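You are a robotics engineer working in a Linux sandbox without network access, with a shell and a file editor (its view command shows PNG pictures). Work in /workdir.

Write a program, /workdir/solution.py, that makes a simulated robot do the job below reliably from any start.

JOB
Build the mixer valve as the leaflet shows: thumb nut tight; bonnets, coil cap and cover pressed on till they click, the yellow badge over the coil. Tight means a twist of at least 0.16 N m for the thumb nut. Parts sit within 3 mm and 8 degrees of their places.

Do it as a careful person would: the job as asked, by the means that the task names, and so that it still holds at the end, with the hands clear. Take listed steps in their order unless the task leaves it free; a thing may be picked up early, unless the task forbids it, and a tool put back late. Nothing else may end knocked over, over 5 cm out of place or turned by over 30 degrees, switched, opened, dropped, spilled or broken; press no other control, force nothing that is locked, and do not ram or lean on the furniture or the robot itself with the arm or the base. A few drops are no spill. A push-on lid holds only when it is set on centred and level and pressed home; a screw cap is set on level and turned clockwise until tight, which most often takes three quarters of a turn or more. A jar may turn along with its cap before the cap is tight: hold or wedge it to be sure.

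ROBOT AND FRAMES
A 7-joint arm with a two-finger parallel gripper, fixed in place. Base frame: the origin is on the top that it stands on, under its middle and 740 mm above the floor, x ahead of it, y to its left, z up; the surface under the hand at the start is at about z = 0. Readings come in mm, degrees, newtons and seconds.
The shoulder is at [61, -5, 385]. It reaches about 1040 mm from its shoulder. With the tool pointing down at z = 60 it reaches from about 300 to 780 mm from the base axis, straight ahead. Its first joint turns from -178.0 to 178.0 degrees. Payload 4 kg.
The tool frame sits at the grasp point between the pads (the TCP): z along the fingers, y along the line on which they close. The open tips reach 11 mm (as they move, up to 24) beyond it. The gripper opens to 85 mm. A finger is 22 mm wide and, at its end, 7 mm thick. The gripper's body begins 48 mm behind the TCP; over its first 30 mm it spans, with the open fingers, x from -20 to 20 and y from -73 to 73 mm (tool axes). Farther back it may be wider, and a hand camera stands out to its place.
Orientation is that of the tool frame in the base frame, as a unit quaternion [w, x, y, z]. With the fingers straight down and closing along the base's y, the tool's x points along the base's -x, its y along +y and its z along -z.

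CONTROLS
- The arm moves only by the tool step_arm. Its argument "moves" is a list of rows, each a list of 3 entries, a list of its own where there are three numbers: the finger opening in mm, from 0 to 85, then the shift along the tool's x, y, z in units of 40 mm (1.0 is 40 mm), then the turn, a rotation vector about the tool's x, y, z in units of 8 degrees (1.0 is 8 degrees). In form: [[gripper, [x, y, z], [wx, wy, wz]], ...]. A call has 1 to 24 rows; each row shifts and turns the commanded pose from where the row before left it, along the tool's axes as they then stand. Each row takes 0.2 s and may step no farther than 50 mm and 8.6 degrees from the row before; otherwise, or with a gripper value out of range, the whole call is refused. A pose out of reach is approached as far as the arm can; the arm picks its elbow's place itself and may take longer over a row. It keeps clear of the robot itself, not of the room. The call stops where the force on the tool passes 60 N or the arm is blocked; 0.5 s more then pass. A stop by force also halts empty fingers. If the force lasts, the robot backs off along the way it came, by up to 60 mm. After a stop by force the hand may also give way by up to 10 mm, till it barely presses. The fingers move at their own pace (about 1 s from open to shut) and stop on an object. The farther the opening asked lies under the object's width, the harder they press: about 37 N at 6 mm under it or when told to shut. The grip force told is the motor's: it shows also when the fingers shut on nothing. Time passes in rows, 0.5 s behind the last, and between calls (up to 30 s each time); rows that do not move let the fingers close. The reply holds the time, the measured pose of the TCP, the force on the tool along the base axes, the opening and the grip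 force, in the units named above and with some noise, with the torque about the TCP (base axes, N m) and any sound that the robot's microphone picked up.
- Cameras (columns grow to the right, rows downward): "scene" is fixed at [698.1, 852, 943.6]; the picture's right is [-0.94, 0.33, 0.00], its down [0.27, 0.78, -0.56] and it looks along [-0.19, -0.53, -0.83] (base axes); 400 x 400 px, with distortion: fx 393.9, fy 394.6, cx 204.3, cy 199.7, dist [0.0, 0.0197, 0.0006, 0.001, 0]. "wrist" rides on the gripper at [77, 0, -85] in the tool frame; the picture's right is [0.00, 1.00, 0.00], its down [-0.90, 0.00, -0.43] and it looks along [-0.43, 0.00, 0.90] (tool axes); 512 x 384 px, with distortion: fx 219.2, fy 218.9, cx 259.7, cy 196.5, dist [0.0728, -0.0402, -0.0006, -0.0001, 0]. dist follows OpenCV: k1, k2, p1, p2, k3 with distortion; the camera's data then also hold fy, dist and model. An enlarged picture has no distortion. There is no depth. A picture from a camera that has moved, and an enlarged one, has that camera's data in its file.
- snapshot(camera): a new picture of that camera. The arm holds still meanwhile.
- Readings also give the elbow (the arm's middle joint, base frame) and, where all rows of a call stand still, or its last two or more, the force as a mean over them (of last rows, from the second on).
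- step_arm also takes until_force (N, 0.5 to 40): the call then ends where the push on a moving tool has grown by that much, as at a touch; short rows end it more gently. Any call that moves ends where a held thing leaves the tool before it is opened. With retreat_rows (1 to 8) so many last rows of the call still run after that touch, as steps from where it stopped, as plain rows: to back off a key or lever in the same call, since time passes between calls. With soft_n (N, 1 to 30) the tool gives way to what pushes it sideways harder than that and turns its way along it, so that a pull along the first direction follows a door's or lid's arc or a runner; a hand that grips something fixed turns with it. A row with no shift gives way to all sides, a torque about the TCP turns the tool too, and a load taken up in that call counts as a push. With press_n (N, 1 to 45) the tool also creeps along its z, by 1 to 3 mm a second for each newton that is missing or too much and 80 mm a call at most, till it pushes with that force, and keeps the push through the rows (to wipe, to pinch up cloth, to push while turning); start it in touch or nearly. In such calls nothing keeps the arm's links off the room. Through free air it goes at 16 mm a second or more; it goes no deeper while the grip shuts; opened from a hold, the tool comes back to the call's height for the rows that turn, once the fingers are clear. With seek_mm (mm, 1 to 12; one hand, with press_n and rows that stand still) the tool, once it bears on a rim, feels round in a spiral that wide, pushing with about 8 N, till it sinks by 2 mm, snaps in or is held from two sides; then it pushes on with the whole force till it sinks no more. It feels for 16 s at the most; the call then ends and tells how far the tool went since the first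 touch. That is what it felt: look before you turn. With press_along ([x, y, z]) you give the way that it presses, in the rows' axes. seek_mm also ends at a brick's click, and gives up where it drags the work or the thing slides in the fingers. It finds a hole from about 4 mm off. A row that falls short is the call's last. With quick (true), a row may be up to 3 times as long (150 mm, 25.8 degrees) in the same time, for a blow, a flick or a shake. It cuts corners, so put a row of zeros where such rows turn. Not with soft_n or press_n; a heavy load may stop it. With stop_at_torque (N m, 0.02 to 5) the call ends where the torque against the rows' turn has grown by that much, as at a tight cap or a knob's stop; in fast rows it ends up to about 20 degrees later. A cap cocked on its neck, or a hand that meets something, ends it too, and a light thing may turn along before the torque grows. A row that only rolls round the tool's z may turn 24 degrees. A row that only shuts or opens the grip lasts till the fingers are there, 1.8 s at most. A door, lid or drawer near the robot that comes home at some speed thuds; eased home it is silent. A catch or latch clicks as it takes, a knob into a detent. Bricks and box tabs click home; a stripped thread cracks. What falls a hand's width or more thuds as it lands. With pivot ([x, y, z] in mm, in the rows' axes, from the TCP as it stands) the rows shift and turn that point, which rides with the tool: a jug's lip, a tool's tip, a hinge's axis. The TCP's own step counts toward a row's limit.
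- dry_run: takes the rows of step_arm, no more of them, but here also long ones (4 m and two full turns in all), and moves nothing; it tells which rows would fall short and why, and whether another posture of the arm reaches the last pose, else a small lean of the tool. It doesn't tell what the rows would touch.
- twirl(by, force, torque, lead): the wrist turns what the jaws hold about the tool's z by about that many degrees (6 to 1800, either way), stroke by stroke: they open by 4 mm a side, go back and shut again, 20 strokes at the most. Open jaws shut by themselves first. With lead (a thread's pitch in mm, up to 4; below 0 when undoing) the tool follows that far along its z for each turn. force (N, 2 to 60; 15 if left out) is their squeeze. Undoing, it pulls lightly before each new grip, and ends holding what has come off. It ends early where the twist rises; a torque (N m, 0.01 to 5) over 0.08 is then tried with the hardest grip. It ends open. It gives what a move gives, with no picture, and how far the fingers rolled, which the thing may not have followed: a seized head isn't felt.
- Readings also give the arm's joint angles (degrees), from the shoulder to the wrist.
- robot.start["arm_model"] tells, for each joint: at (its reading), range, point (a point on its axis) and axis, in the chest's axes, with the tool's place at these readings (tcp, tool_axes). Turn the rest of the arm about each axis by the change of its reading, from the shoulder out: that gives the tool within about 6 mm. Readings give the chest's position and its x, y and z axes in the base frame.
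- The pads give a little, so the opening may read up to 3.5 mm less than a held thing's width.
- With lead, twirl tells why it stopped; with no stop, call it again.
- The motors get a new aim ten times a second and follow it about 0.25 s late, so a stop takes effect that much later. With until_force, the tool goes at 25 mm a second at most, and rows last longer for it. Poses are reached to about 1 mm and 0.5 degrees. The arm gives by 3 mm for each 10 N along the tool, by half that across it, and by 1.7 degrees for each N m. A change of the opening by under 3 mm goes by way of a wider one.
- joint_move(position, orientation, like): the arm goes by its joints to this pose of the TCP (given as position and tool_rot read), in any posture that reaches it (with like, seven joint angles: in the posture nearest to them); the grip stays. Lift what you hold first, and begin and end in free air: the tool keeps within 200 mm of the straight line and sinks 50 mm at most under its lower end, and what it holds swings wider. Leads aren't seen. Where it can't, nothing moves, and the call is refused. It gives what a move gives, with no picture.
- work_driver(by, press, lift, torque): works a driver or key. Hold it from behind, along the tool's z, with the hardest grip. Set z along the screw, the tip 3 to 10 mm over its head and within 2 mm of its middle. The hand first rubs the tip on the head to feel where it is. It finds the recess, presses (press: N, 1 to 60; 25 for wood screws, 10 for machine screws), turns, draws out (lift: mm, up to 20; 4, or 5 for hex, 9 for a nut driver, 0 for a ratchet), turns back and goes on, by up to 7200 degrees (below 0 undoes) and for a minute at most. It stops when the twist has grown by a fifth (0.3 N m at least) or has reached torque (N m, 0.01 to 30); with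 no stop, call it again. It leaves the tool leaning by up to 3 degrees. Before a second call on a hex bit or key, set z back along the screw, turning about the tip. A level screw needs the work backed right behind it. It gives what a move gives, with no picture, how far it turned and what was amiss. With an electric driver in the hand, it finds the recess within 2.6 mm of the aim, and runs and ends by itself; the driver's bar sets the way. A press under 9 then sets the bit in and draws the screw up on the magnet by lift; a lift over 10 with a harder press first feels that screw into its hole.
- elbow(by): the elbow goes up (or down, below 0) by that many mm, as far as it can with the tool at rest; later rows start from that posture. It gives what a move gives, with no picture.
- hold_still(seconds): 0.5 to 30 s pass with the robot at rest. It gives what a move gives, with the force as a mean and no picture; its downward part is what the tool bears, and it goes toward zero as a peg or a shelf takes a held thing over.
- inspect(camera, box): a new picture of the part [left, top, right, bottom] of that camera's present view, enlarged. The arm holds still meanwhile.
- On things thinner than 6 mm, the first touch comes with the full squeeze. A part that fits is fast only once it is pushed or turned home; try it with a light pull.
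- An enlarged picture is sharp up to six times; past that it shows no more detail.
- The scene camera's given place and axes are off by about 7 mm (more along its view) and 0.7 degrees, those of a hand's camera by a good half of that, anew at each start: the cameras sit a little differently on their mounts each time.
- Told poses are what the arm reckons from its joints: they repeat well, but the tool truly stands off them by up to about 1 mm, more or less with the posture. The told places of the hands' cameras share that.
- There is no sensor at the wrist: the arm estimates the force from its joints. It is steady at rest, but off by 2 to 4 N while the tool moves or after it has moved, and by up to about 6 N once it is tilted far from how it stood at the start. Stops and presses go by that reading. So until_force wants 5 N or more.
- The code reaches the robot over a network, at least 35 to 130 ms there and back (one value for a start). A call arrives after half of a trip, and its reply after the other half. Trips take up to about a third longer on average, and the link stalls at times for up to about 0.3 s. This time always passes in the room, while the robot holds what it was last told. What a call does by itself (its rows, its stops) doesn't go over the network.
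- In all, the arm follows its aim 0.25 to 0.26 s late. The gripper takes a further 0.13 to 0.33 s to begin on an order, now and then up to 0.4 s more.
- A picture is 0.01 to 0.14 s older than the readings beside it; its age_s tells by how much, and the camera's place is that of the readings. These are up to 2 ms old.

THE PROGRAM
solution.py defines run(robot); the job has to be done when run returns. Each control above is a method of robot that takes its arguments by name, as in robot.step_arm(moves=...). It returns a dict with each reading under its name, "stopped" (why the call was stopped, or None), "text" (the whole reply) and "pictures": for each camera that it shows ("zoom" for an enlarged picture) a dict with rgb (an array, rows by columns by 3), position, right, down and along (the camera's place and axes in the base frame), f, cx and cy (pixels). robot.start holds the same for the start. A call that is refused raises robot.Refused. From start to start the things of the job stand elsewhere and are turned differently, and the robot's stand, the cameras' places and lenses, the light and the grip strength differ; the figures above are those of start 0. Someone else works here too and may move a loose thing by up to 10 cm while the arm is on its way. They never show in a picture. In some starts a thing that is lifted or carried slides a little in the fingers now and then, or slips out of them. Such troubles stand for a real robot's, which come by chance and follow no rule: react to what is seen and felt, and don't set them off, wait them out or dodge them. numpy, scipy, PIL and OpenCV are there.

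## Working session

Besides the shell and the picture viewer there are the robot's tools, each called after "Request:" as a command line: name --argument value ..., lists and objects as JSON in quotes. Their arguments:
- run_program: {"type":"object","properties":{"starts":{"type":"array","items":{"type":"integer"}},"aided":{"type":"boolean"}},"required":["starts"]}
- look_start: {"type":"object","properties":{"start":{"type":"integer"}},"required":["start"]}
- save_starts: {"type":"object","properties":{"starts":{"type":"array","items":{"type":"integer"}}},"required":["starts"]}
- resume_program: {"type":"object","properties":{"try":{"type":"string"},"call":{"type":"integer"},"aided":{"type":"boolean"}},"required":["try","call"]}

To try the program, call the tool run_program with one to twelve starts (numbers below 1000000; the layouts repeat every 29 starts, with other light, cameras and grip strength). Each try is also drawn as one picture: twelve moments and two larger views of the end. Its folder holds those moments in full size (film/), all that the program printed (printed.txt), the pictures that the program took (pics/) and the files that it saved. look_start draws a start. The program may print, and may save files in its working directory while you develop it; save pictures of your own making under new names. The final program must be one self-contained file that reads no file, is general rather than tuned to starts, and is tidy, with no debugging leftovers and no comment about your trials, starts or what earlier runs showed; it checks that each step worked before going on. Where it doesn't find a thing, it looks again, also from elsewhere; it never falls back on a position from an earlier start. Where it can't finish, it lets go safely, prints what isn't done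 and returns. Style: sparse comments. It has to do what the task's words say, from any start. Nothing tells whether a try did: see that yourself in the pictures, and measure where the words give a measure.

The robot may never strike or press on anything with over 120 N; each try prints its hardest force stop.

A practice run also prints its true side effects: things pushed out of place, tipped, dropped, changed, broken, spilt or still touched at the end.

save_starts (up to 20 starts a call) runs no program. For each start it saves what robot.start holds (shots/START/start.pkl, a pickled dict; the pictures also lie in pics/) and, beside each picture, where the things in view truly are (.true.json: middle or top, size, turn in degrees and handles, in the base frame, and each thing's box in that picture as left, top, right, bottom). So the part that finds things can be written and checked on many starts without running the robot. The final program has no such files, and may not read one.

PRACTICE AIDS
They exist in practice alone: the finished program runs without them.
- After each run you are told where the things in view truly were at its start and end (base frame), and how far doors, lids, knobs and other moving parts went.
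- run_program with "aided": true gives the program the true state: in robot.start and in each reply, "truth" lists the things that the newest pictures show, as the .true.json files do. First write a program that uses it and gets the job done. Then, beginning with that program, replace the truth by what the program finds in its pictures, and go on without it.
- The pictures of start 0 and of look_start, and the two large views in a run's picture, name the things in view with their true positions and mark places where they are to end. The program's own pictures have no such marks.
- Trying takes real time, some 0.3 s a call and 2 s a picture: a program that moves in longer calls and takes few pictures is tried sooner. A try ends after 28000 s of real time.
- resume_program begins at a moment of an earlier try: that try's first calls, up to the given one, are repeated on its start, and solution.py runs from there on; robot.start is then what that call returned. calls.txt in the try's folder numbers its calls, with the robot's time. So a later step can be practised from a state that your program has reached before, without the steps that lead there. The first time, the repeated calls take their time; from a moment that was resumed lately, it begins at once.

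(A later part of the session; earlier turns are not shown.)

View /workdir/pics/m.png

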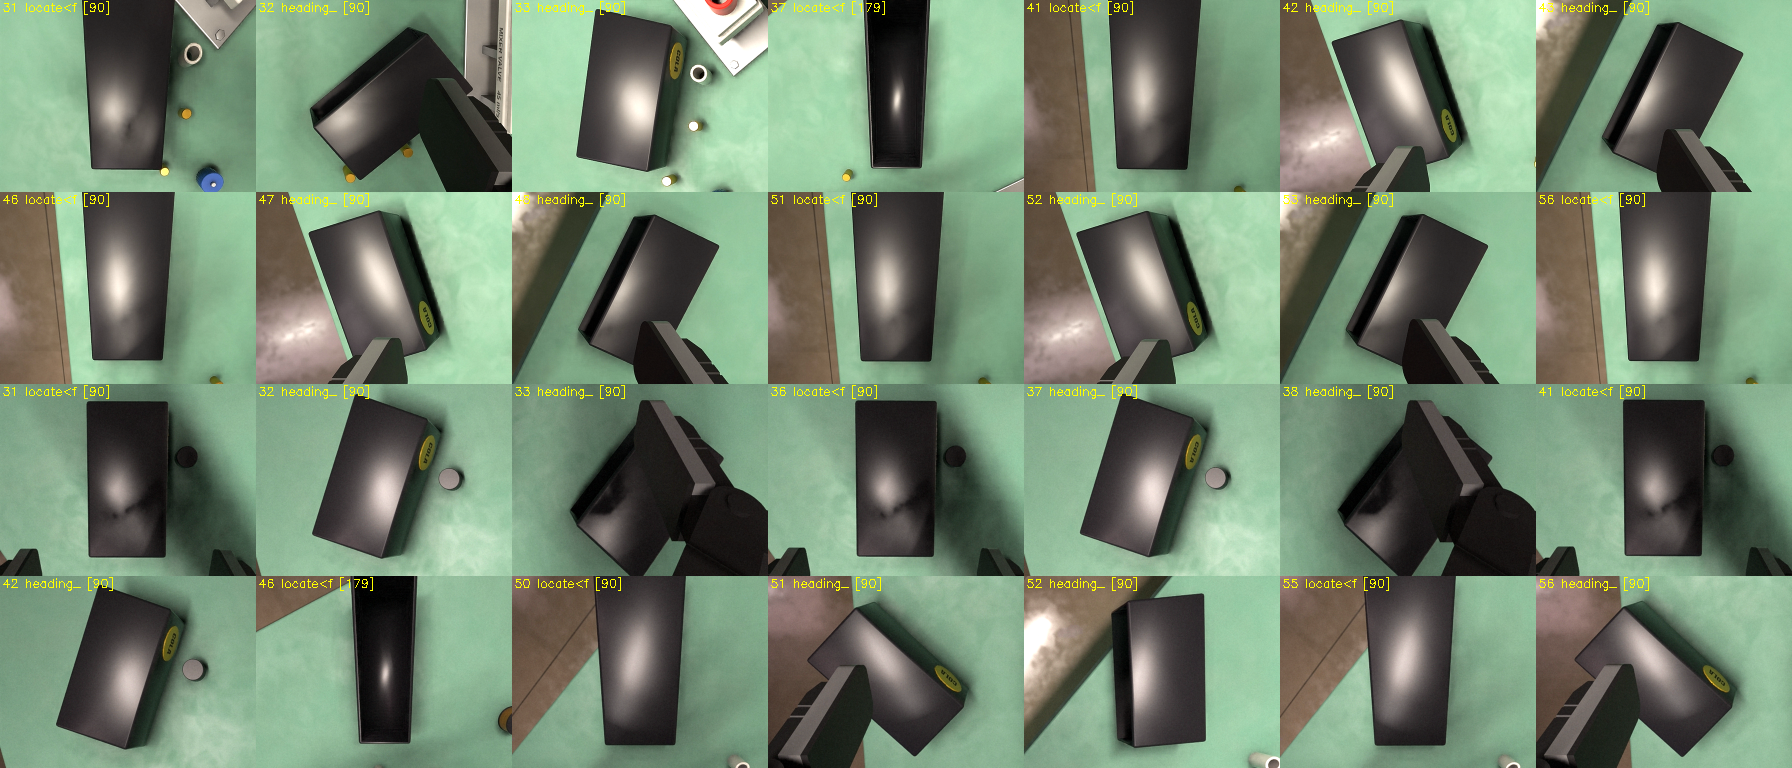

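```bash
cd /workdir; ls; wc -l src/*; cat src/a_core.py
```

```text
dev
mk
pics
runs
shots
solution.py
src
src_old1
src_old2
start0
  362 src/a_core.py
  370 src/b_see.py
  107 src/c_hand.py
  540 src/d_job.py
 1379 total
"""Builds the mixer valve. Lengths are in mm, angles in degrees, places in the base frame."""
from collections import Counter
from contextlib import suppress
from dataclasses import dataclass
from itertools import islice, product

import cv2
import numpy as np
from scipy import ndimage
from scipy.optimize import least_squares
from scipy.spatial.transform import Rotation

UP = np.array([0.0, 0.0, 1.0])
FLAT = np.array([1.0, 1.0, 0.0])
SHOULDER = np.array([60.0, 0.0, 385.0])
WRIST_TO_TCP = 309.4
CAMERA = np.array([77.0, 0.0, -85.0])
CAMERA_AXES = np.array([[0, 1, 0], [-0.9021, 0, -0.4315], [-0.4315, 0, 0.9021]]).T

# The valve body, along its axis from the blue seat, and its heights.
BLUE, RED, POST, TUBE, MIDDLE = 0.0, -54.0, -27.0, 45.0, -1.8
DECK, SEAT_TOP, TUBE_TOP, POST_TOP = 75.3, 93.4, 102.7, 135.0


class Trouble(Exception):
    """Something went wrong that another try may mend."""


class OutOfReach(Trouble):
    """The arm fell short of a pose."""


class Stuck(Exception):
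    """The job cannot be finished."""


def unit(angle):
    return np.array([np.cos(np.radians(angle)), np.sin(np.radians(angle)), 0.0])


def heading(v):
    return np.degrees(np.arctan2(v[1], v[0]))


def wrap(angle, period=360):
    return (angle + period / 2) % period - period / 2


def apart(a, b):
    return np.hypot(a[0] - b[0], a[1] - b[1])


def turn(vector):
    return Rotation.from_rotvec(vector, degrees=True).as_matrix()


def turn_between(a, b):
    return Rotation.from_matrix(a.T @ b).as_rotvec(degrees=True)


def down(yaw, lean=0.0):
    """Tool axes: the camera on the side of yaw, the fingers leaning that way by lean."""
    return np.array([unit(yaw), unit(yaw - 90), -UP]).T @ turn([0, lean, 0])


def stance(yaw, tilt):
    """A part's axes: upright at tilt 0, its top pointing to yaw at 90, upside down at 180."""
    return turn([0, 0, yaw]) @ turn([0, tilt, 0])


def tip(opening):
    """How far the fingertips reach beyond the TCP."""
    return np.sqrt(57.15 ** 2 - (opening / 2 - 5) ** 2) - 32.1


def stretch(p, axes):
    """From the shoulder to the wrist."""
    return p - WRIST_TO_TCP * axes[:, 2] - SHOULDER


class Arm:
    """Moves the tool to poses and keeps track of the commanded one (aim, aim_axes)."""

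    def __init__(self, robot):
        self.robot = robot
        self.opening = 85.0
        self.heard = ""
        self.read(robot.start)
        self.adopt()

    def read(self, reply):
        w, x, y, z = reply["tool_rot"]
        self.reply = reply
        self.p = np.array(reply["position"], float)
        self.axes = Rotation.from_quat([x, y, z, w]).as_matrix()
        self.width = reply["width"]
        return self.listen(reply)

    def listen(self, reply):
        self.heard += " ".join(line for line in reply["text"].splitlines() if line.startswith("heard"))
        return reply

    def adopt(self, share=1.0):
        if share == 1.0:
            self.aim, self.aim_axes = self.p.copy(), self.axes.copy()
        else:
            self.aim = self.aim + share * (self.p - self.aim)
            self.aim_axes = self.aim_axes @ turn(share * turn_between(self.aim_axes, self.axes))

    def still(self, count):
        return [[float(self.opening), [0, 0, 0], [0, 0, 0]]] * count

    def rows(self, poses, step, swing=8):
        rows, p, axes = [], self.aim, self.aim_axes
        for to, to_axes in poses:
            spin = turn_between(axes, to_axes)
            count = int(max(1, np.ceil(np.linalg.norm(to - p) / step), np.ceil(np.linalg.norm(spin) / swing)))
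            rows += [[float(self.opening), ((to - p) @ axes @ turn(spin * k / count) / count / 40).tolist(),
                      (spin / count / 8).tolist()] for k in range(count)]
            p, axes = to, to_axes
        return rows

    def can_follow(self, poses):
        return "fall short" not in self.robot.dry_run(moves=self.rows(poses, 1000, 180))["text"]

    def send(self, rows, **options):
        for k in range(0, len(rows), 24):
            reply = self.read(self.robot.step_arm(moves=rows[k:k + 24], **options))
            if reply["stopped"]:
                return reply["stopped"]
            if "out of reach" in reply["text"]:
                self.adopt()
                raise OutOfReach("the arm does not reach that far")
        return None

    def follow(self, poses, step=40):
        """Straight moves through free air."""
        stopped = self.send(self.rows(poses, step) + self.still(1))
        if stopped:
            self.adopt()
            raise Trouble(stopped)
        self.aim, self.aim_axes = poses[-1]
        self.adopt(0.5)
        if abs((self.reply["elbow"] - SHOULDER) @ unit(heading(stretch(self.p, self.axes)) + 90)) > 170:
            self.read(self.robot.elbow(by=200))

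    def move(self, p, axes=None, step=40):
        self.follow([(p, self.aim_axes if axes is None else axes)], step)

    def rise(self, by, step=20):
        with suppress(OutOfReach):
            self.move(self.aim + by * UP, step=step)

    def feel(self, p, force=6, step=2.5):
        """A straight move that ends at a touch; tells whether it touched."""
        start = self.aim
        stopped = self.send(self.rows([(p, self.aim_axes)], step), until_force=force)
        if not stopped:
            self.aim = p
        elif "row's line" in stopped:
            way = (p - start) / np.linalg.norm(p - start)
            self.aim = start + way * ((self.p - start) @ way)
        else:
            self.adopt()
            raise Trouble(stopped)
        return bool(stopped)

    def press(self, force, rows=2, **options):
        self.send(self.still(rows), press_n=force, press_along=(-self.aim_axes[2]).tolist(), **options)
        self.adopt()

    def grip(self, opening):
        self.opening = min(opening, 85.0)
        self.send(self.still(2))

    def twirl(self, by):
        reply = self.read(self.robot.twirl(by=by, force=15, torque=0.24, lead=np.sign(by).item()))
        self.opening = float(max(self.width, 38))
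        self.adopt()
        return reply["stopped"] or ""

    def twisted(self):
        _, shoulder, upper_arm, _, forearm, _, _ = self.reply["joint angles"]
        return shoulder < 0 or max(abs(upper_arm), abs(forearm)) > 75

    def straighten(self):
        """Takes the plain posture: elbow up, wrist untwisted."""
        outward = float(heading(self.p))
        x, y, z, w = Rotation.from_matrix(down(outward)).as_quat().tolist()
        with suppress(self.robot.Refused):
            self.read(self.robot.joint_move(position=self.p.tolist(), orientation=[w, x, y, z],
                                            like=[outward, 25, 0, 90, 0, 65, 0]))
        self.adopt()

    def unwind(self):
        for _ in range(2):
            roll = self.reply["joint angles"][6]
            if abs(roll) > 70:
                self.move(self.aim, self.aim_axes @ turn([0, 0, 0.8 * roll]))


class View:
    """An enlarged picture of the hand camera; mount is that camera's own shift and turn."""

    def __init__(self, picture, mount):
        self.rgb = picture["rgb"]
        self.soft = cv2.GaussianBlur(self.rgb.astype(np.float32), (0, 0), 1.2)
        u, _, v = np.linalg.svd(np.array([picture["right"], picture["down"], picture["along"]]).T)
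        self.told = np.array(picture["position"], float), u @ v
        self.f, self.centre = picture["f"], np.array([picture["cx"], picture["cy"]])
        self.remount(mount)

    def remount(self, mount):
        position, axes = self.told
        self.eye, self.axes = position + axes @ mount[:3], axes @ turn(mount[3:])

    def pixels(self, points):
        d = (points - self.eye) @ self.axes
        return d[..., :2] / np.maximum(d[..., 2:], 1) * self.f + self.centre

    def on_level(self, pixels, z):
        flat = (np.asarray(pixels, float) - self.centre) / self.f
        ray = np.concatenate([flat, np.ones_like(flat[..., :1])], -1) @ self.axes.T
        return self.eye + ray * (z - self.eye[2]) / ray[..., 2:]

    def inside(self, pixels, margin=3):
        return np.all((pixels > margin) & (pixels < np.array(self.rgb.shape[1::-1]) - 1 - margin), -1)

    def sample(self, pixels, image=None):
        grid = pixels.reshape(-1, pixels.shape[-2], 2).astype(np.float32)
        out = cv2.remap(self.soft if image is None else image, grid[..., 0], grid[..., 1], cv2.INTER_LINEAR,
                        borderMode=cv2.BORDER_REPLICATE)
        return out.reshape(pixels.shape[:-1] + out.shape[2:])

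    def colour(self, points):
        return np.median(self.sample(self.pixels(points)), 0)

    def edges(self, curves, reach):
        """The strongest edge within reach pixels across each point of the curves."""
        curves = [self.pixels(c) for c in curves]
        at = np.vstack(curves)
        normal = np.vstack([np.gradient(c, axis=0) for c in curves])[:, ::-1] * [1, -1]
        normal /= np.linalg.norm(normal, axis=1, keepdims=True) + 1e-9
        t = np.arange(-reach - 1, reach + 1.01, 0.5)
        profile = self.sample(at[:, None] + t[:, None] * normal[:, None])
        level = profile.mean((1, 2))[:, None]
        slope = np.linalg.norm(profile[:, 2:] - profile[:, :-2], axis=-1) / (0.05 * level + 2.5)
        t = t[1:-1]
        k = np.clip(np.argmax(slope * np.exp(-0.5 * (t / reach) ** 2), 1), 1, len(t) - 2)
        a, b, c = (slope[np.arange(len(k)), k + j] for j in (-1, 0, 1))
        offset = t[k] + 0.5 * np.clip(0.5 * (a - c) / np.minimum(a - 2 * b + c, -1e-6), -1, 1)
        weight = np.clip(b - 0.3, 0, 1) * ((b >= a) & (b >= c) & self.inside(at))
        return at + offset[:, None] * normal, normal, weight


def ring(centre, radius, start=0, end=351, count=40):
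    angle = np.radians(np.linspace(start, end, count))
    return centre + radius * np.stack([np.cos(angle), np.sin(angle), 0 * angle], -1)


def outline(foot, radius, height, eye):
    """The arcs that bound an upright cylinder as seen from eye."""
    facing = heading(eye - foot)
    half = np.degrees(np.arccos(min(1, radius / max(apart(eye, foot), 1e-6))))
    arcs = [ring(foot + height * UP, radius, facing + half, facing + 360 - half, 24)]
    return arcs + [ring(foot, radius, facing - 0.9 * half - 1, facing + 0.9 * half + 1, 20)]


def fit(view, model, guess, spread, reaches):
    """Fits model(values), a list of curves, to edges within reach; also tells the share that lies on one."""
    guess, spread = np.array(guess, float), np.array(spread, float)
    values = guess
    scale = view.f / ((np.vstack(model(guess)).mean(0) - view.eye) @ view.axes[:, 2])
    for reach in reaches:
        at, normal, weight = view.edges(model(values), max(reach * scale, 2))

        def misses(v):
            return ((view.pixels(np.vstack(model(v))) - at) * normal).sum(1) / scale

        values = least_squares(lambda v: np.concatenate([misses(v) * weight, 0.3 * (v - guess) / spread]), values,
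                               loss="soft_l1" if reach > 1.8 else "cauchy", f_scale=reach / 3.5, max_nfev=8).x
    return values, np.mean(weight * (abs(misses(values)) < max(0.45, 1.3 / scale)))


def tints(rgb):
    """Green against magenta and red against blue, whatever the brightness."""
    r, g, b = np.moveaxis(np.log(np.asarray(rgb, np.float32) + 6), -1, 0)
    return np.stack([g - (r + b) / 2, r - b], -1)


def is_red(rgb):
    return (rgb[..., 0] > 1.9 * rgb[..., 1] + 6) & (rgb[..., 0] > 1.9 * rgb[..., 2] + 6)


def is_blue(rgb):
    return (rgb[..., 2] > 1.6 * rgb[..., 0] + 6) & (rgb[..., 2] > 1.25 * rgb[..., 1] + 3)


def is_yellow(rgb):
    return (rgb[..., 1] > 1.5 * rgb[..., 2] + 4) & (rgb[..., 0] > rgb[..., 1]) & (rgb[..., 0] < 1.6 * rgb[..., 1])


def patches(view, mask, z, close=1.5):
    """The middle, length, breadth and heading of each patch of the mask, taken to lie at height z."""
    size = int(close * view.f / max(view.eye[2] - z, 1)) * 2 + 1
    mask = cv2.morphologyEx(mask.astype(np.uint8), cv2.MORPH_CLOSE,
                            cv2.getStructuringElement(cv2.MORPH_ELLIPSE, (size, size)))
    out = []
    for contour in cv2.findContours(mask, cv2.RETR_EXTERNAL, cv2.CHAIN_APPROX_NONE)[0]:
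        if len(contour) >= 6:
            (x, y), (a, b), angle = cv2.minAreaRect(view.on_level(contour[:, 0], z)[:, :2].astype(np.float32))
            out.append((np.array([x, y, z]), max(a, b), min(a, b), angle + 90 * (b > a)))
    return out


def seat_pairs(view):
    """Guesses of the body (x, y, heading) from a red and a blue patch the right way apart."""
    reds, blues = ([p for p, length, breadth, _ in patches(view, test(view.soft), SEAT_TOP - 8, 4)
                    if breadth > 20 and length < 48] for test in (is_red, is_blue))
    pairs = [(abs(apart(r, b) - abs(RED)), [b[0], b[1], heading(b - r)]) for r in reds for b in blues]
    return [body for miss, body in sorted(pairs) if miss < 8]


def body_in(view):
    """The body's place (x, y, heading, z) as this one view shows it, or None."""
    def model(values):
        blue, red, tube = (values[[0, 1, 3]] + u * unit(values[2]) for u in (BLUE, RED, TUBE))
        curves = [ring(tube + TUBE_TOP * UP, 7.1)]
        for seat in blue, red:
            curves += outline(seat + DECK * UP, 14.47, SEAT_TOP - DECK, view.eye) + [ring(seat + SEAT_TOP * UP, 9.93)]
        return curves

    for near in seat_pairs(view):
        values, share = fit(view, model, [*near, 0], [30, 30, 20, 10], (4.5, 3, 2, 1.1, 0.7))
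        if share > 0.5:
            return values
    return None


def calibrate(views, guess):
    """The body's place (x, y, heading, z) and the camera's mount, from views all round the body."""
    guess = np.concatenate([guess[:3], np.zeros(7)])
    spread = np.array([30, 30, 20, 0.7, 4, 4, 6, 0.4, 0.4, 0.4])

    def marks(values, view):
        return view.pixels(np.array([[*values[:2], values[3] + z] + u * unit(values[2])
                                     for u, z in ((RED, SEAT_TOP), (BLUE, SEAT_TOP), (TUBE, TUBE_TOP))]))

    def misses(values):
        out = [(values - guess) / spread]
        for view, at in seen:
            view.remount(values[4:])
            out.append((marks(values, view) - at).ravel() * (view.eye[2] - SEAT_TOP) / view.f / 0.25)
        return np.concatenate(out)

    seen = [(view, marks(single, view)) for view, single in zip(views, map(body_in, views)) if single is not None]
    if len(seen) < len(views) - 2:
        raise Trouble("the valve body does not show clearly")
    values = least_squares(misses, guess, loss="soft_l1").x
    if np.median(abs(misses(values))) > 2:
        raise Trouble("the views of the valve body disagree")
    return values
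```

```bash
cd /workdir; cat src/b_see.py
```

```text
@dataclass(frozen=True)
class Kind:
    """Depth is how far down to grip; edge and hole are rings on the top, under is a ring on the underside."""
    name: str
    radius: float
    height: float
    depth: float
    edge: float = 0.0
    hole: float = 0.0
    under: float = 0.0
    warmth: tuple = (-0.08, 0.3)
    length: float = 0.0


SLEEVE = Kind("sleeve", 9.5, 31, 14, 9.4, 6.6)
PISTON = Kind("piston", 6, 22, 11, 5.25, warmth=(0.24, 9))
SPRING = Kind("spring", 6, 19, 11, 5.3)
BLUE_BONNET = Kind("blue bonnet", 14.5, 26, 19, 14.1, under=10, warmth=(-9, -0.05))
RED_BONNET = Kind("red bonnet", 14.5, 26, 19, 14.1, under=10, warmth=(0.35, 9))
KEEPER = Kind("keeper strip", 13, 3, 11, length=84)
NUT = Kind("thumb nut", 13, 15, 11.5, 12.1, 3.3, under=6.5, warmth=(0.22, 9))
PLUNGER = Kind("plunger", 6, 38, 16, 5.25, warmth=(-0.08, 0.24))
COIL = Kind("coil", 18, 27, 18, 17.3, 9.7)
CAP = Kind("coil cap", 12.5, 15, 11.5, 12.1, under=7)
COVER = Kind("cover", 29, 81, 32, length=156)
COVER_ON_SIDE = Kind("cover", 40.3, 58, 16, length=156)
COVER_ON_TOP = Kind("cover", 29, 81, 16, length=156)
BADGE, KEEPER_TOP = 47.3, 17.0
BONNETS = BLUE_BONNET, RED_BONNET
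TIPPED = COVER_ON_SIDE, COVER_ON_TOP
ROUND = COIL, BLUE_BONNET, RED_BONNET, NUT, CAP, SLEEVE, PISTON, SPRING, PLUNGER


class Plan:
    """A view redrawn from straight above, true to scale at height z."""

    def __init__(self, view, z, scale=2.5):
        self.view, self.z, self.scale = view, z, scale
        rows, columns = view.rgb.shape[:2]
        corners = view.on_level([[0, 0], [columns, 0], [0, rows], [columns, rows]], z)[:, :2]
        self.corner = np.maximum(corners.min(0), corners.mean(0) - 300)
        size = (np.minimum(corners.max(0), corners.mean(0) + 300) - self.corner) * scale
        pixels = view.pixels(self.places(np.stack(np.mgrid[:int(size[0]), :int(size[1])], -1)))
        self.seen = view.inside(pixels)
        self.rgb = cv2.GaussianBlur(view.sample(pixels, view.rgb).astype(np.float32), (0, 0), 0.9)
        dx, dy = np.gradient(self.rgb, axis=(0, 1))
        grain = (dx * dx - dy * dy + 2j * dx * dy).sum(-1)
        slope = np.sqrt(abs(grain)) / (0.025 * self.rgb.mean(-1) + 1.2)
        self.grain = grain / (abs(grain) + 1e-6) * np.clip(slope - 0.3, 0, 1) * self.seen

    def places(self, cells):
        return np.concatenate([self.corner + cells / self.scale, np.full_like(cells[..., :1], self.z, float)], -1)

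    def match(self, pattern, weight=1):
        """How well the edges round each cell run as the pattern's do."""
        return sum(cv2.filter2D((part(self.grain) * weight).astype(np.float32), -1, part(pattern))
                   for part in (np.real, np.imag))

    def circles(self, radius, z, least=0.5):
        """Where level circles of that radius lie at height z, and how much of each shows."""
        eye = self.view.eye
        shrink = (eye[2] - z) / (eye[2] - self.z)
        radius = radius / shrink * self.scale
        x, y = np.mgrid[-int(radius) - 3:int(radius) + 4, -int(radius) - 3:int(radius) + 4]
        band = np.exp(-0.5 * (np.hypot(x, y) - radius) ** 2)
        score = self.match(band * np.exp(2j * np.arctan2(y, x)) / band.sum())
        cells = np.argwhere((score > least) & (score == ndimage.maximum_filter(score, 9)))
        found = zip(eye + (self.places(cells) - eye) * shrink, score[tuple(cells.T)])
        return sorted(found, key=lambda circle: -circle[1])

    def along(self, points, angle):
        """How well the points lie on an edge that runs at that angle."""
        eye = self.view.eye
        level = eye + (points - eye) * (eye[2] - self.z) / (eye[2] - points[..., 2:])
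        cells = np.moveaxis((level[..., :2] - self.corner) * self.scale, -1, 0)
        grain = ndimage.map_coordinates(self.grain, cells, order=1)
        return -np.real(grain * np.exp(-2j * np.radians(angle))).mean(-1)


@dataclass(eq=False)
class Thing:
    """A part: the middle of its top, and where its long axis, its badge or its fallen top points."""
    kind: Kind
    top: np.ndarray
    yaw: float = 0.0
    score: float = 1.0
    tilt: float = 0.0

    @classmethod
    def about(cls, kind, middle, yaw, score, tilt):
        return cls(kind, middle + kind.height / 2 * stance(yaw, tilt)[:, 2], yaw, score, tilt)

    @property
    def middle(self):
        return self.top - self.kind.height / 2 * stance(self.yaw, self.tilt)[:, 2]


def unlike(rgb, tint):
    return np.linalg.norm((tints(rgb) - tint) * [1, 0.7], axis=-1)


def looks_like(kind, view, top, bench):
    face = view.colour(ring(top, 4.7 if kind is SPRING else 0.8 * kind.edge))
    core = view.colour(ring(top, 2.5))
    green, warm = tints(face) - bench
    grey, glaring = green < -0.1 and -0.08 < warm < 0.3, face.min() > 235
    pin = -0.2 < (tints(view.colour(ring(top + 5 * UP, 1.5))) - bench)[1] < 0.45
    solid = 0.6 < core.mean() / (face.mean() + 1) < 1.6 and abs(tints(core) - tints(face))[0] < 0.08
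    return {COIL: grey, SLEEVE: grey, SPRING: grey and not solid, CAP: grey and solid and not glaring,
            BLUE_BONNET: pin and green < -0.15 and warm < -0.05, RED_BONNET: pin and green < -0.33 and warm > 0.35,
            NUT: warm > 0.22 or glaring, PISTON: solid and face[0] > 1.08 * face[2] and warm > 0.24,
            PLUNGER: solid and grey and warm <= 0.24}[kind]


def round_things(plan, bench, kinds=ROUND):
    found = []
    for kind in kinds:
        holes = plan.circles(kind.hole, kind.height) if kind.hole else None
        unders = plan.circles(kind.under, kind.height, 0.65) if kind.under else []
        for top, score in plan.circles(kind.edge, kind.height, 0.68):
            if ((holes is None or any(apart(top, hole) < 1.3 for hole, _ in holes))
                    and all(apart(top, at) > 2.5 for at, _ in unders)
                    and all(apart(top, other.top) > other.kind.radius + kind.radius for other in found)
                    and looks_like(kind, plan.view, top, bench)):
                found.append(Thing(kind, top, 0.0, score))
    return found


def keepers(plan):
    outer, inner = ([p for p, _ in plan.circles(radius, KEEPER_TOP, 0.55)] for radius in (4.3, 3.6))
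    return [Thing(KEEPER, (a + b) / 2, heading(b - a)) for k, a in enumerate(outer) for b in outer[:k]
            if 47 < apart(a, b) < 57 and any(apart(c, (a + b) / 2) < 1.2 for c in inner)][:1]


def covers(plan, bench):
    view, found = plan.view, []
    for badge, _ in plan.circles(20, COVER.height, 0.6):
        if is_yellow(view.colour(ring(badge, 18))):
            scores = []
            for yaw in range(360):
                line = badge + np.linspace(-115, 20, 28)[:, None] * unit(yaw)
                side = unit(yaw + 90)
                at = view.pixels(np.vstack([line[:18] + k * 25 * side for k in (-1, 1)]))
                dark = (tints(view.sample(at))[:, 0] < bench[0] - 0.1) | ~view.inside(at)
                scores.append(2 * dark.mean() + sum(plan.along(line + k * 28.9 * side, yaw) for k in (-1, 1)))
            yaw = int(np.argmax(scores))
            found.append(Thing(COVER, badge - BADGE * unit(yaw), yaw, scores[yaw] / 4))
    return found


def things_in(view, bench):
    plan = Plan(view, 25)
    large = keepers(plan) + covers(plan, bench)
    return large + [thing for thing in round_things(plan, bench) if all(
        block_distance(thing.top[None] * FLAT, np.array([block_of(other)]))[0] > 4 for other in large)]


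def silhouette(kind, yaw, tilt, scale):
    """The distance of each cell from the part's outline as seen from above, below 0 inside."""
    pieces = [(kind.radius, 0, kind.height)]
    if kind is NUT:
        pieces = [(12.8, 6, 15), (6.5, 0, 6)]
    elif kind in BONNETS:
        pieces.append((3, 26, 31))
    elif kind in TIPPED:
        pieces = [(kind.radius, (kind.height - kind.length) / 2, (kind.height + kind.length) / 2)]
    size = int((30 + 0.45 * kind.length) * scale)
    x, y = np.tensordot(stance(yaw, 0)[:2, :2].T, np.mgrid[-size:size + 1, -size:size + 1] / scale, 1)
    sin, cos = np.sin(np.radians(tilt)), np.cos(np.radians(tilt))
    inside = np.zeros(x.shape, np.uint8)
    for radius, low, high in pieces:
        beyond = x - np.clip(x, (low - kind.height / 2) * sin, (high - kind.height / 2) * sin)
        inside |= (abs(y) < radius) & (beyond ** 2 <= cos ** 2 * (radius ** 2 - y ** 2))
    outward, inward = (cv2.distanceTransform(mask, cv2.DIST_L2, 5) for mask in (1 - inside, inside))
    return cv2.GaussianBlur(outward - inward, (0, 0), 1) / scale


def fallen(kind, view, near, bench, least):
    """The part lying on its side or upside down near the spot, in a view from straight above."""
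    plan = Plan(view, kind.height, 1) if kind in TIPPED else Plan(view, kind.radius)
    places = plan.places(np.stack(np.indices(plan.seen.shape), -1))
    telling = (plan.seen * view.sample(view.pixels(places), bench.unexplained(view, 1.5))).astype(np.float32)
    foreign = ndimage.binary_closing(unlike(plan.rgb, bench.tint) > 0.11, iterations=4 if kind is SPRING else 1)
    evidence = np.where(ndimage.binary_fill_holes(foreign), telling, -telling)
    warm = cv2.GaussianBlur(tints(plan.rgb)[..., 1] - bench.tint[1], (0, 0), 6)
    low, high = (0.24, 9) if kind is COIL else kind.warmth
    allowed = (np.linalg.norm((places - near) * FLAT, axis=-1) < 25 + kind.length / 2) & (low < warm) & (warm < high)
    best = None
    for tilt in (90, 157 if kind in BONNETS else 180)[:1 + bool(kind.under)]:
        for yaw in range(0, 1 if tilt == 180 else 360 if kind.under else 180, 2 if kind in TIPPED else 4):
            distance = silhouette(kind, yaw, tilt, plan.scale)
            inside, border, edge = distance < 0, abs(distance - 2.2) < 1.4, np.exp(-2 * distance ** 2)
            area = 0.5 * (inside / inside.sum() - border / border.sum())
            dx, dy = np.gradient(distance)
            colour = cv2.filter2D(evidence, -1, area)
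            shape = plan.match(edge * np.exp(2j * np.arctan2(dy, dx)) / edge.sum(), telling)
            score = allowed * (colour + shape) / (1 + cv2.filter2D(telling, -1, abs(area)))
            if score.max() > (best[0] if best else least + 0.1 * (kind in TIPPED)):
                best = score.max(), places[np.unravel_index(score.argmax(), score.shape)], yaw, tilt
    if best is None:
        return None
    score, middle, yaw, tilt = best
    if kind in TIPPED:
        exact = refined(Thing(kind, middle, yaw), view)
        return Thing(kind, exact.top, exact.yaw, score)
    if tilt > 90:
        return Thing.about(kind, middle * FLAT + (kind.height / 2 + 4.5 * (kind in BONNETS)) * UP, yaw, score, 180)
    if kind is CAP:
        groove = np.mgrid[2:5.5:8j, -7:7:8j, 12:13].reshape(3, -1).T
        yaw = max(yaw, yaw + 180, key=lambda a: plan.along(middle + groove @ stance(a, 0).T, a + 90))
    return Thing.about(kind, middle, yaw, score, 90)


def block_of(thing):
    """x, y, heading, half length, half breadth, rounding and top of an upright block."""
    kind = thing.kind
    if kind.length:
        on_rest = kind is KEEPER and 10 < thing.top[2] < 25
        return [*thing.top[:2], thing.yaw, kind.length / 2, 28 if on_rest else kind.radius, 0, thing.top[2]]
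    if thing.tilt:
        return [*thing.middle[:2], thing.yaw, kind.height / 2 + 3, kind.radius, 0, 2 * thing.middle[2]]
    return [*thing.top[:2], 0, 0, 0, kind.radius, thing.top[2] + 5 * (kind in BONNETS)]


def block_distance(points, blocks):
    """For each point, the distance to the nearest block."""
    x, y, yaw, length, breadth, rounding, top = blocks.T
    local = (points[:, :1] - x + 1j * (points[:, 1:2] - y)) * np.exp(-1j * np.radians(yaw))
    a, b = abs(local.real) - length, abs(local.imag) - breadth
    beside = np.hypot(np.maximum(a, 0), np.maximum(b, 0)) + np.minimum(np.maximum(a, b), 0) - rounding
    above = points[:, 2:] - top
    return (np.hypot(np.maximum(beside, 0), np.maximum(above, 0)) + np.minimum(np.maximum(beside, above), 0)).min(1)


def top_edges(kind, top, yaw):
    if not kind.length:
        return [ring(top, radius) for radius in (kind.edge, kind.hole) if radius]
    ahead, side = unit(yaw), unit(yaw + 90)
    if kind is KEEPER:
        length, breadth, rings = 42, 13, [(-27, 4.3), (0, 3.6), (27, 4.3)]
    else:
        length, breadth, rings = 77.3, kind.radius - 0.15, [(BADGE, 20)] * (kind is COVER)
    t = np.linspace(-0.85, 0.85, 20)[:, None]
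    return ([ring(top + u * ahead, radius, 0, 345, 24) for u, radius in rings]
            + [top + t * length * ahead + k * breadth * side for k in (-1, 1)]
            + [top + t[::2] * breadth * side + k * length * ahead for k in (-1, 1)])


def refined(thing, view):
    kind = thing.kind
    rise = 10 if kind is KEEPER else 1e-3
    values, share = fit(view, lambda v: top_edges(kind, v[:3], v[3]), [*thing.top, thing.yaw], [5, 5, rise, 5],
                        (3, 2, 1.2, 0.7) if kind.length else (1.2, 0.8, 0.6))
    return Thing(kind, values[:3], values[3], share)


def shows(thing, view, slack):
    """Whether the view shows the thing's top where it is thought to be."""
    kind = thing.kind
    marks = {COVER: [(BADGE, 20)], KEEPER: [(-27, 4.3), (27, 4.3)]}.get(kind, [(0, kind.edge), (0, kind.hole)])
    plan = Plan(view, thing.top[2])
    return all(any(apart(at, thing.top + u * unit(thing.yaw)) < slack for at, _ in plan.circles(radius, plan.z, 0.4))
               for u, radius in marks if radius)


def shows_fitted(thing, view):
    """Stacked parts have like outlines, so the brightness of the middle has to be right too."""
    deck = view.colour(ring(thing.top * FLAT + DECK * UP, 22)).mean()
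    bright = view.colour(ring(thing.top, 2)).mean() > 0.72 * deck
    expected = {PISTON: True, SPRING: False, RED_BONNET: True, BLUE_BONNET: True, CAP: False}.get(thing.kind, bright)
    return bright == expected and shows(thing, view, 2.5)


class Bench:
    """What is known of the bench round the valve body."""
    CELL, HALF = 4, 160

    def __init__(self, origin, yaw, tint):
        self.origin, self.yaw, self.tint = origin, yaw, tint
        steps = np.moveaxis(np.mgrid[-self.HALF:self.HALF, -self.HALF:self.HALF, :1], 0, -1)[:, :, 0]
        self.cells = origin * FLAT + self.CELL * steps
        self.bare = np.zeros(steps.shape[:2], bool)
        self.pale, self.inland = self.bare.copy(), np.zeros(self.bare.shape)
        self.things, self.leaflet, self.body = [], [], []
        for u, length, breadth, rounding, top in (
                (-1.5, 100, 38, 0, 7), (-2.5, 78, 29, 0, 68), (MIDDLE, 74, 25, 0, DECK), (POST, 0, 0, 5.5, POST_TOP),
                (BLUE, 0, 0, 14.5, SEAT_TOP), (RED, 0, 0, 14.5, SEAT_TOP), (TUBE, 0, 0, 9, TUBE_TOP)):
            self.body.append([*self.on_body(u)[:2], yaw, length, breadth, rounding, top])

    def on_body(self, u, z=0.0):
        return self.origin + u * unit(self.yaw) + z * UP

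    def blocks(self, without=None):
        return np.array(self.body + self.leaflet + [block_of(thing) for thing in self.things if thing is not without])

    def is_bare(self, rgb):
        return (unlike(rgb, self.tint) < 0.085) & (rgb[..., 1] > 25)

    def note_bare(self, view):
        at = view.pixels(self.cells)
        rgb, seen = view.sample(at), view.inside(at)
        self.bare |= seen & self.is_bare(rgb)
        self.pale |= seen & (rgb.min(-1) > 70)
        self.inland = self.CELL * (ndimage.distance_transform_edt(ndimage.distance_transform_edt(~self.bare) < 10) - 10)

    def find_leaflet(self):
        """The leaflet is a tent, 420 wide, 265 high and 193 deep; it shows by its front edge."""
        evidence = np.where(self.bare, -1, self.pale).astype(np.float32)
        x, y = self.CELL * np.mgrid[-60:61, -60:61]
        best = 0.35, None
        for yaw in range(0, 360, 2):
            local = (x + 1j * y) * np.exp(-1j * np.radians(yaw))
            along, behind = abs(local.real), local.imag
            paper = (along < 210) & (behind > 0) & (behind < 24)
            border = (along < 234) & (abs(behind) < 24) & ~paper
            score = cv2.filter2D(evidence, -1, (paper * 0.5 / paper.sum() - border * 0.5 / border.sum()),
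                                 borderType=cv2.BORDER_CONSTANT)
            if score.max() > best[0]:
                best = score.max(), yaw, self.cells[np.unravel_index(score.argmax(), score.shape)]
        if best[1] is not None:
            _, yaw, edge = best
            self.leaflet = [[*(edge + (front + 193) / 2 * unit(yaw + 90))[:2], yaw, 214, (193 - front) / 2, 0,
                             min(2 * front + 24, 270)] for front in range(-4, 130, 8)]

    def leaflet_side(self):
        return (self.leaflet[0][:2] - self.origin[:2]) @ unit(self.yaw + 90)[:2] if self.leaflet else -1

    def bears(self, points, margin):
        """Whether there is bench under all these points, that far from its edge."""
        cells = np.round((points - self.origin)[:, :2] / self.CELL).astype(int) + self.HALF
        return self.inland[tuple(np.clip(cells, 0, 2 * self.HALF - 1).T)].min() > margin

    def unexplained(self, view, margin):
        """The pixels that show none of the known things."""
        mask = np.ones(view.rgb.shape[:2], np.uint8)
        for x, y, yaw, length, breadth, rounding, top in self.blocks():
            corners = np.array(list(product((-length, length), (-breadth, breadth), (0, top))))
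            hull = [x, y, 0] + ring(corners[:, None], rounding + margin, 0, 330, 12) @ stance(yaw, 0).T
            cv2.fillConvexPoly(mask, cv2.convexHull(view.pixels(hull).reshape(-1, 2).clip(-2000, 2000).astype(int)), 0)
        return mask

    def strays(self, view, kind):
        """Where the view shows something of about the kind's size on the bench that is not accounted for."""
        labels, _ = ndimage.label((unlike(view.soft, self.tint) > 0.11) * self.unexplained(view, 3))
        if kind is COVER:
            return [p for p, _, breadth, _ in patches(view, labels > 0, 50) if breadth > 45 and self.bears(p[None], 8)]
        cut_off = np.concatenate([[0], labels[0], labels[-1], labels[:, 0], labels[:, -1]])
        return [p for p, length, breadth, _ in patches(view, ~np.isin(labels, cut_off), 8)
                if 5 < breadth < 55 and 10 < length < 100 and self.bears(p[None], 8)]

    def note_things(self, view):
        def gone(thing):
            at = view.pixels(ring(thing.top, 0.7 * thing.kind.radius))
            return view.inside(at).all() and self.is_bare(view.sample(at)).mean() > 0.7

        self.things = [thing for thing in self.things if not gone(thing)]
        fixed, seen = np.array(self.body + self.leaflet), []
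        for thing in things_in(view, self.tint):
            sight = np.vstack([np.linspace(thing.top, view.eye, 80), thing.top * FLAT])
            behind = view.on_level(view.pixels(thing.top[None]), 5)
            bolt_head = thing.kind.radius < 7 and block_distance(behind, fixed[:1])[0] < 0
            if block_distance(sight, fixed).min() > 1 and not bolt_head:
                thing.score -= 0.3 * apart(view.eye, thing.top) / view.eye[2]
                same = [old for old in self.things if apart(old.top, thing.top) < old.kind.radius + thing.kind.radius]
                if all(old.score < thing.score + 0.1 for old in same):
                    self.things = [old for old in self.things if old not in same] + [thing]
                    seen.append(thing)
        return seen
```

```bash
cd /workdir; cat src/c_hand.py
```

```text
def box(x, y, z, gap=7):
    """Points all over the faces of a box, given by its three spans."""
    grid = np.stack(np.meshgrid(*(np.linspace(a, b, int(np.ceil(abs(b - a) / gap)) + 1) for a, b in (x, y, z))), -1)
    points = grid.reshape(-1, 3)
    return points[np.any((points == points.min(0)) | (points == points.max(0)), 1)]


PALM = np.vstack([box((-20, 20), (-61, 61), (-48, -78), 10), box((45, 115), (-25, 25), (-72, -150), 13)]
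                 + [ring(z * UP, radius, 0, 345, 24) for z, radius in (
                     (-78, 30), (-78, 40), (-100, 42), (-130, 45), (-170, 50), (-220, 55), (-280, 60), (-340, 60))])


def hand(opening):
    """Points on the hand, in tool axes."""
    finger = np.vstack([box((-11 - 0.05 * s, 11 + 0.05 * s), (opening / 2, opening / 2 + 7 + 0.45 * s),
                            (tip(opening) - s,) * 2) for s in (0, 6, 12, 20, 28, 38, 48, 58)]
                       + [box((-20, 20), (61 + opening / 7,) * 2, (-48, -88), 10)])
    return np.vstack([finger, finger * [1, -1, 1], PALM])


def room(points, p, axes, blocks):
    near = np.hypot(*(blocks[:, :2] - p[:2]).T) < blocks[:, 3] + 200 + 300 * np.hypot(*axes[:2, 2])
    return block_distance(p + points @ axes.T, blocks[near]).min() if near.any() else 100.0


def attitude(p, axes):
    """The tool's yaw, counted from straight outward, and its lean."""
    yaw = heading(axes[:, 1]) + 90
    return wrap(yaw - heading(p - SHOULDER)), np.degrees(np.arctan2(axes[:, 2] @ unit(yaw), -axes[2, 2]))


def workable(p, axes):
    return (262 < np.linalg.norm(stretch(p, axes)) < 722 and abs(attitude(p, axes)[0]) < 130
            and p[2] + (PALM @ axes[2]).min() > 4)


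def strain(p, axes):
    """How awkward the pose is for the arm."""
    return abs(attitude(p, axes)[0]) / 60 + max(380 - np.linalg.norm(stretch(p, axes)), 0) / 30


@dataclass
class Hold:
    """A part's middle and axes in the tool frame, and the tilt at which it is to be put down."""
    kind: Kind
    middle: np.ndarray
    axes: np.ndarray
    tilt: float = 0.0
    offset: float = 0.0
    skew: float = 0.0

    def tool_for(self, middle, yaw, tilt=0.0):
        axes = stance(yaw, tilt) @ self.axes.T
        return middle - axes @ self.middle, axes

    def tool_at(self, thing, yaw):
        """The pose for taking the part, which swings round by skew as the fingers shut."""
        swing = self.offset * (unit(yaw) - unit(yaw + self.skew))
        return self.tool_for(thing.middle + swing, yaw + self.skew, thing.tilt)

    def points(self):
        kind, ends = self.kind, (-self.kind.height / 2, self.kind.height / 2)
        if kind.length:
            shape = box((-kind.length / 2, kind.length / 2), (-kind.radius, kind.radius), ends, 12)
        else:
            shape = np.vstack([ring(z * UP, kind.radius, 0, 330, 12) for z in ends])
        return self.middle + shape @ self.axes.T


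def plain_holds(thing):
    """Holds of an upright part, each with its cost."""
    kind = thing.kind
    offsets = (0, -7, 7, -20, 20, -30, 30) if kind is KEEPER else (0, -20, 20, -40, 40, -55, 55) if kind.length else [0]
    shifts = product(offsets, (0, 12, -12, 22, -22) if kind is COVER else [0])
    for flip, (offset, skew), lean in product((0, 180)[:1 + bool(kind.length)], shifts,
                                              (0, 10, -10, 20, -20, 30, -30, 40, 50)):
        axes = down(flip, lean)
        knuckles = 50 * -axes[2, 2] - 19.5 * abs(axes[2, 0])
        depth = min(kind.depth, knuckles, thing.top[2] - 1 - 11 * abs(axes[2, 0]))
        if depth >= min(0.5 * kind.depth, kind.height - 2):
            middle = np.array([-offset, 0, depth - kind.height / 2]) @ axes + tip(2 * kind.radius) * UP
            yield abs(lean) / 10 + abs(offset) / 15 + abs(skew) / 6, Hold(kind, middle, axes.T, 0, offset, skew)


def turning_holds(thing):
    """Holds of a fallen part from which a swing of the hand turns it up by a quarter, or that only move it."""
    kind, reach = thing.kind, tip(2 * thing.kind.radius)
    middles = np.mgrid[-24:24:0.5, :1, reach - 24:reach + 12:0.5].reshape(3, -1).T
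    corners = np.array([[-11, 0, reach], [11, 0, reach]])
    gripped = np.arange(7 if kind is NUT else 1, kind.height) - kind.height / 2
    for flip, lean, swing in [(0, -37, 90), (0, -28, 90), (180, 53, 90), (180, 62, 90),
                              *product((0, 180), (0, -25, 25, 45), (0,))]:
        axes, tilt = down(flip, lean).T @ stance(0, thing.tilt), thing.tilt - swing
        line = middles[:, None] + gripped[:, None] * axes[:, 2]
        overlap = np.clip(np.minimum(11 - abs(line[..., 0]), reach - line[..., 2]), 0, 6).sum(1)
        for angle, height in (thing.tilt, thing.middle[2]), (tilt, resting(kind, tilt)):
            overlap *= ((corners - middles[:, None]) @ axes @ stance(0, angle)[2]).min(1) + height > 1.2
        if overlap.max() > 12:
            middle = middles[np.argmax(overlap - 0.05 * np.linalg.norm(middles - (reach - 8) * UP, axis=1))]
            yield 60 / overlap.max() + 14 * (swing == 0), Hold(kind, middle, axes, tilt)


def resting(kind, tilt):
    """The height of a part's middle on the bench."""
    return kind.radius if tilt == 90 else kind.height / 2
```

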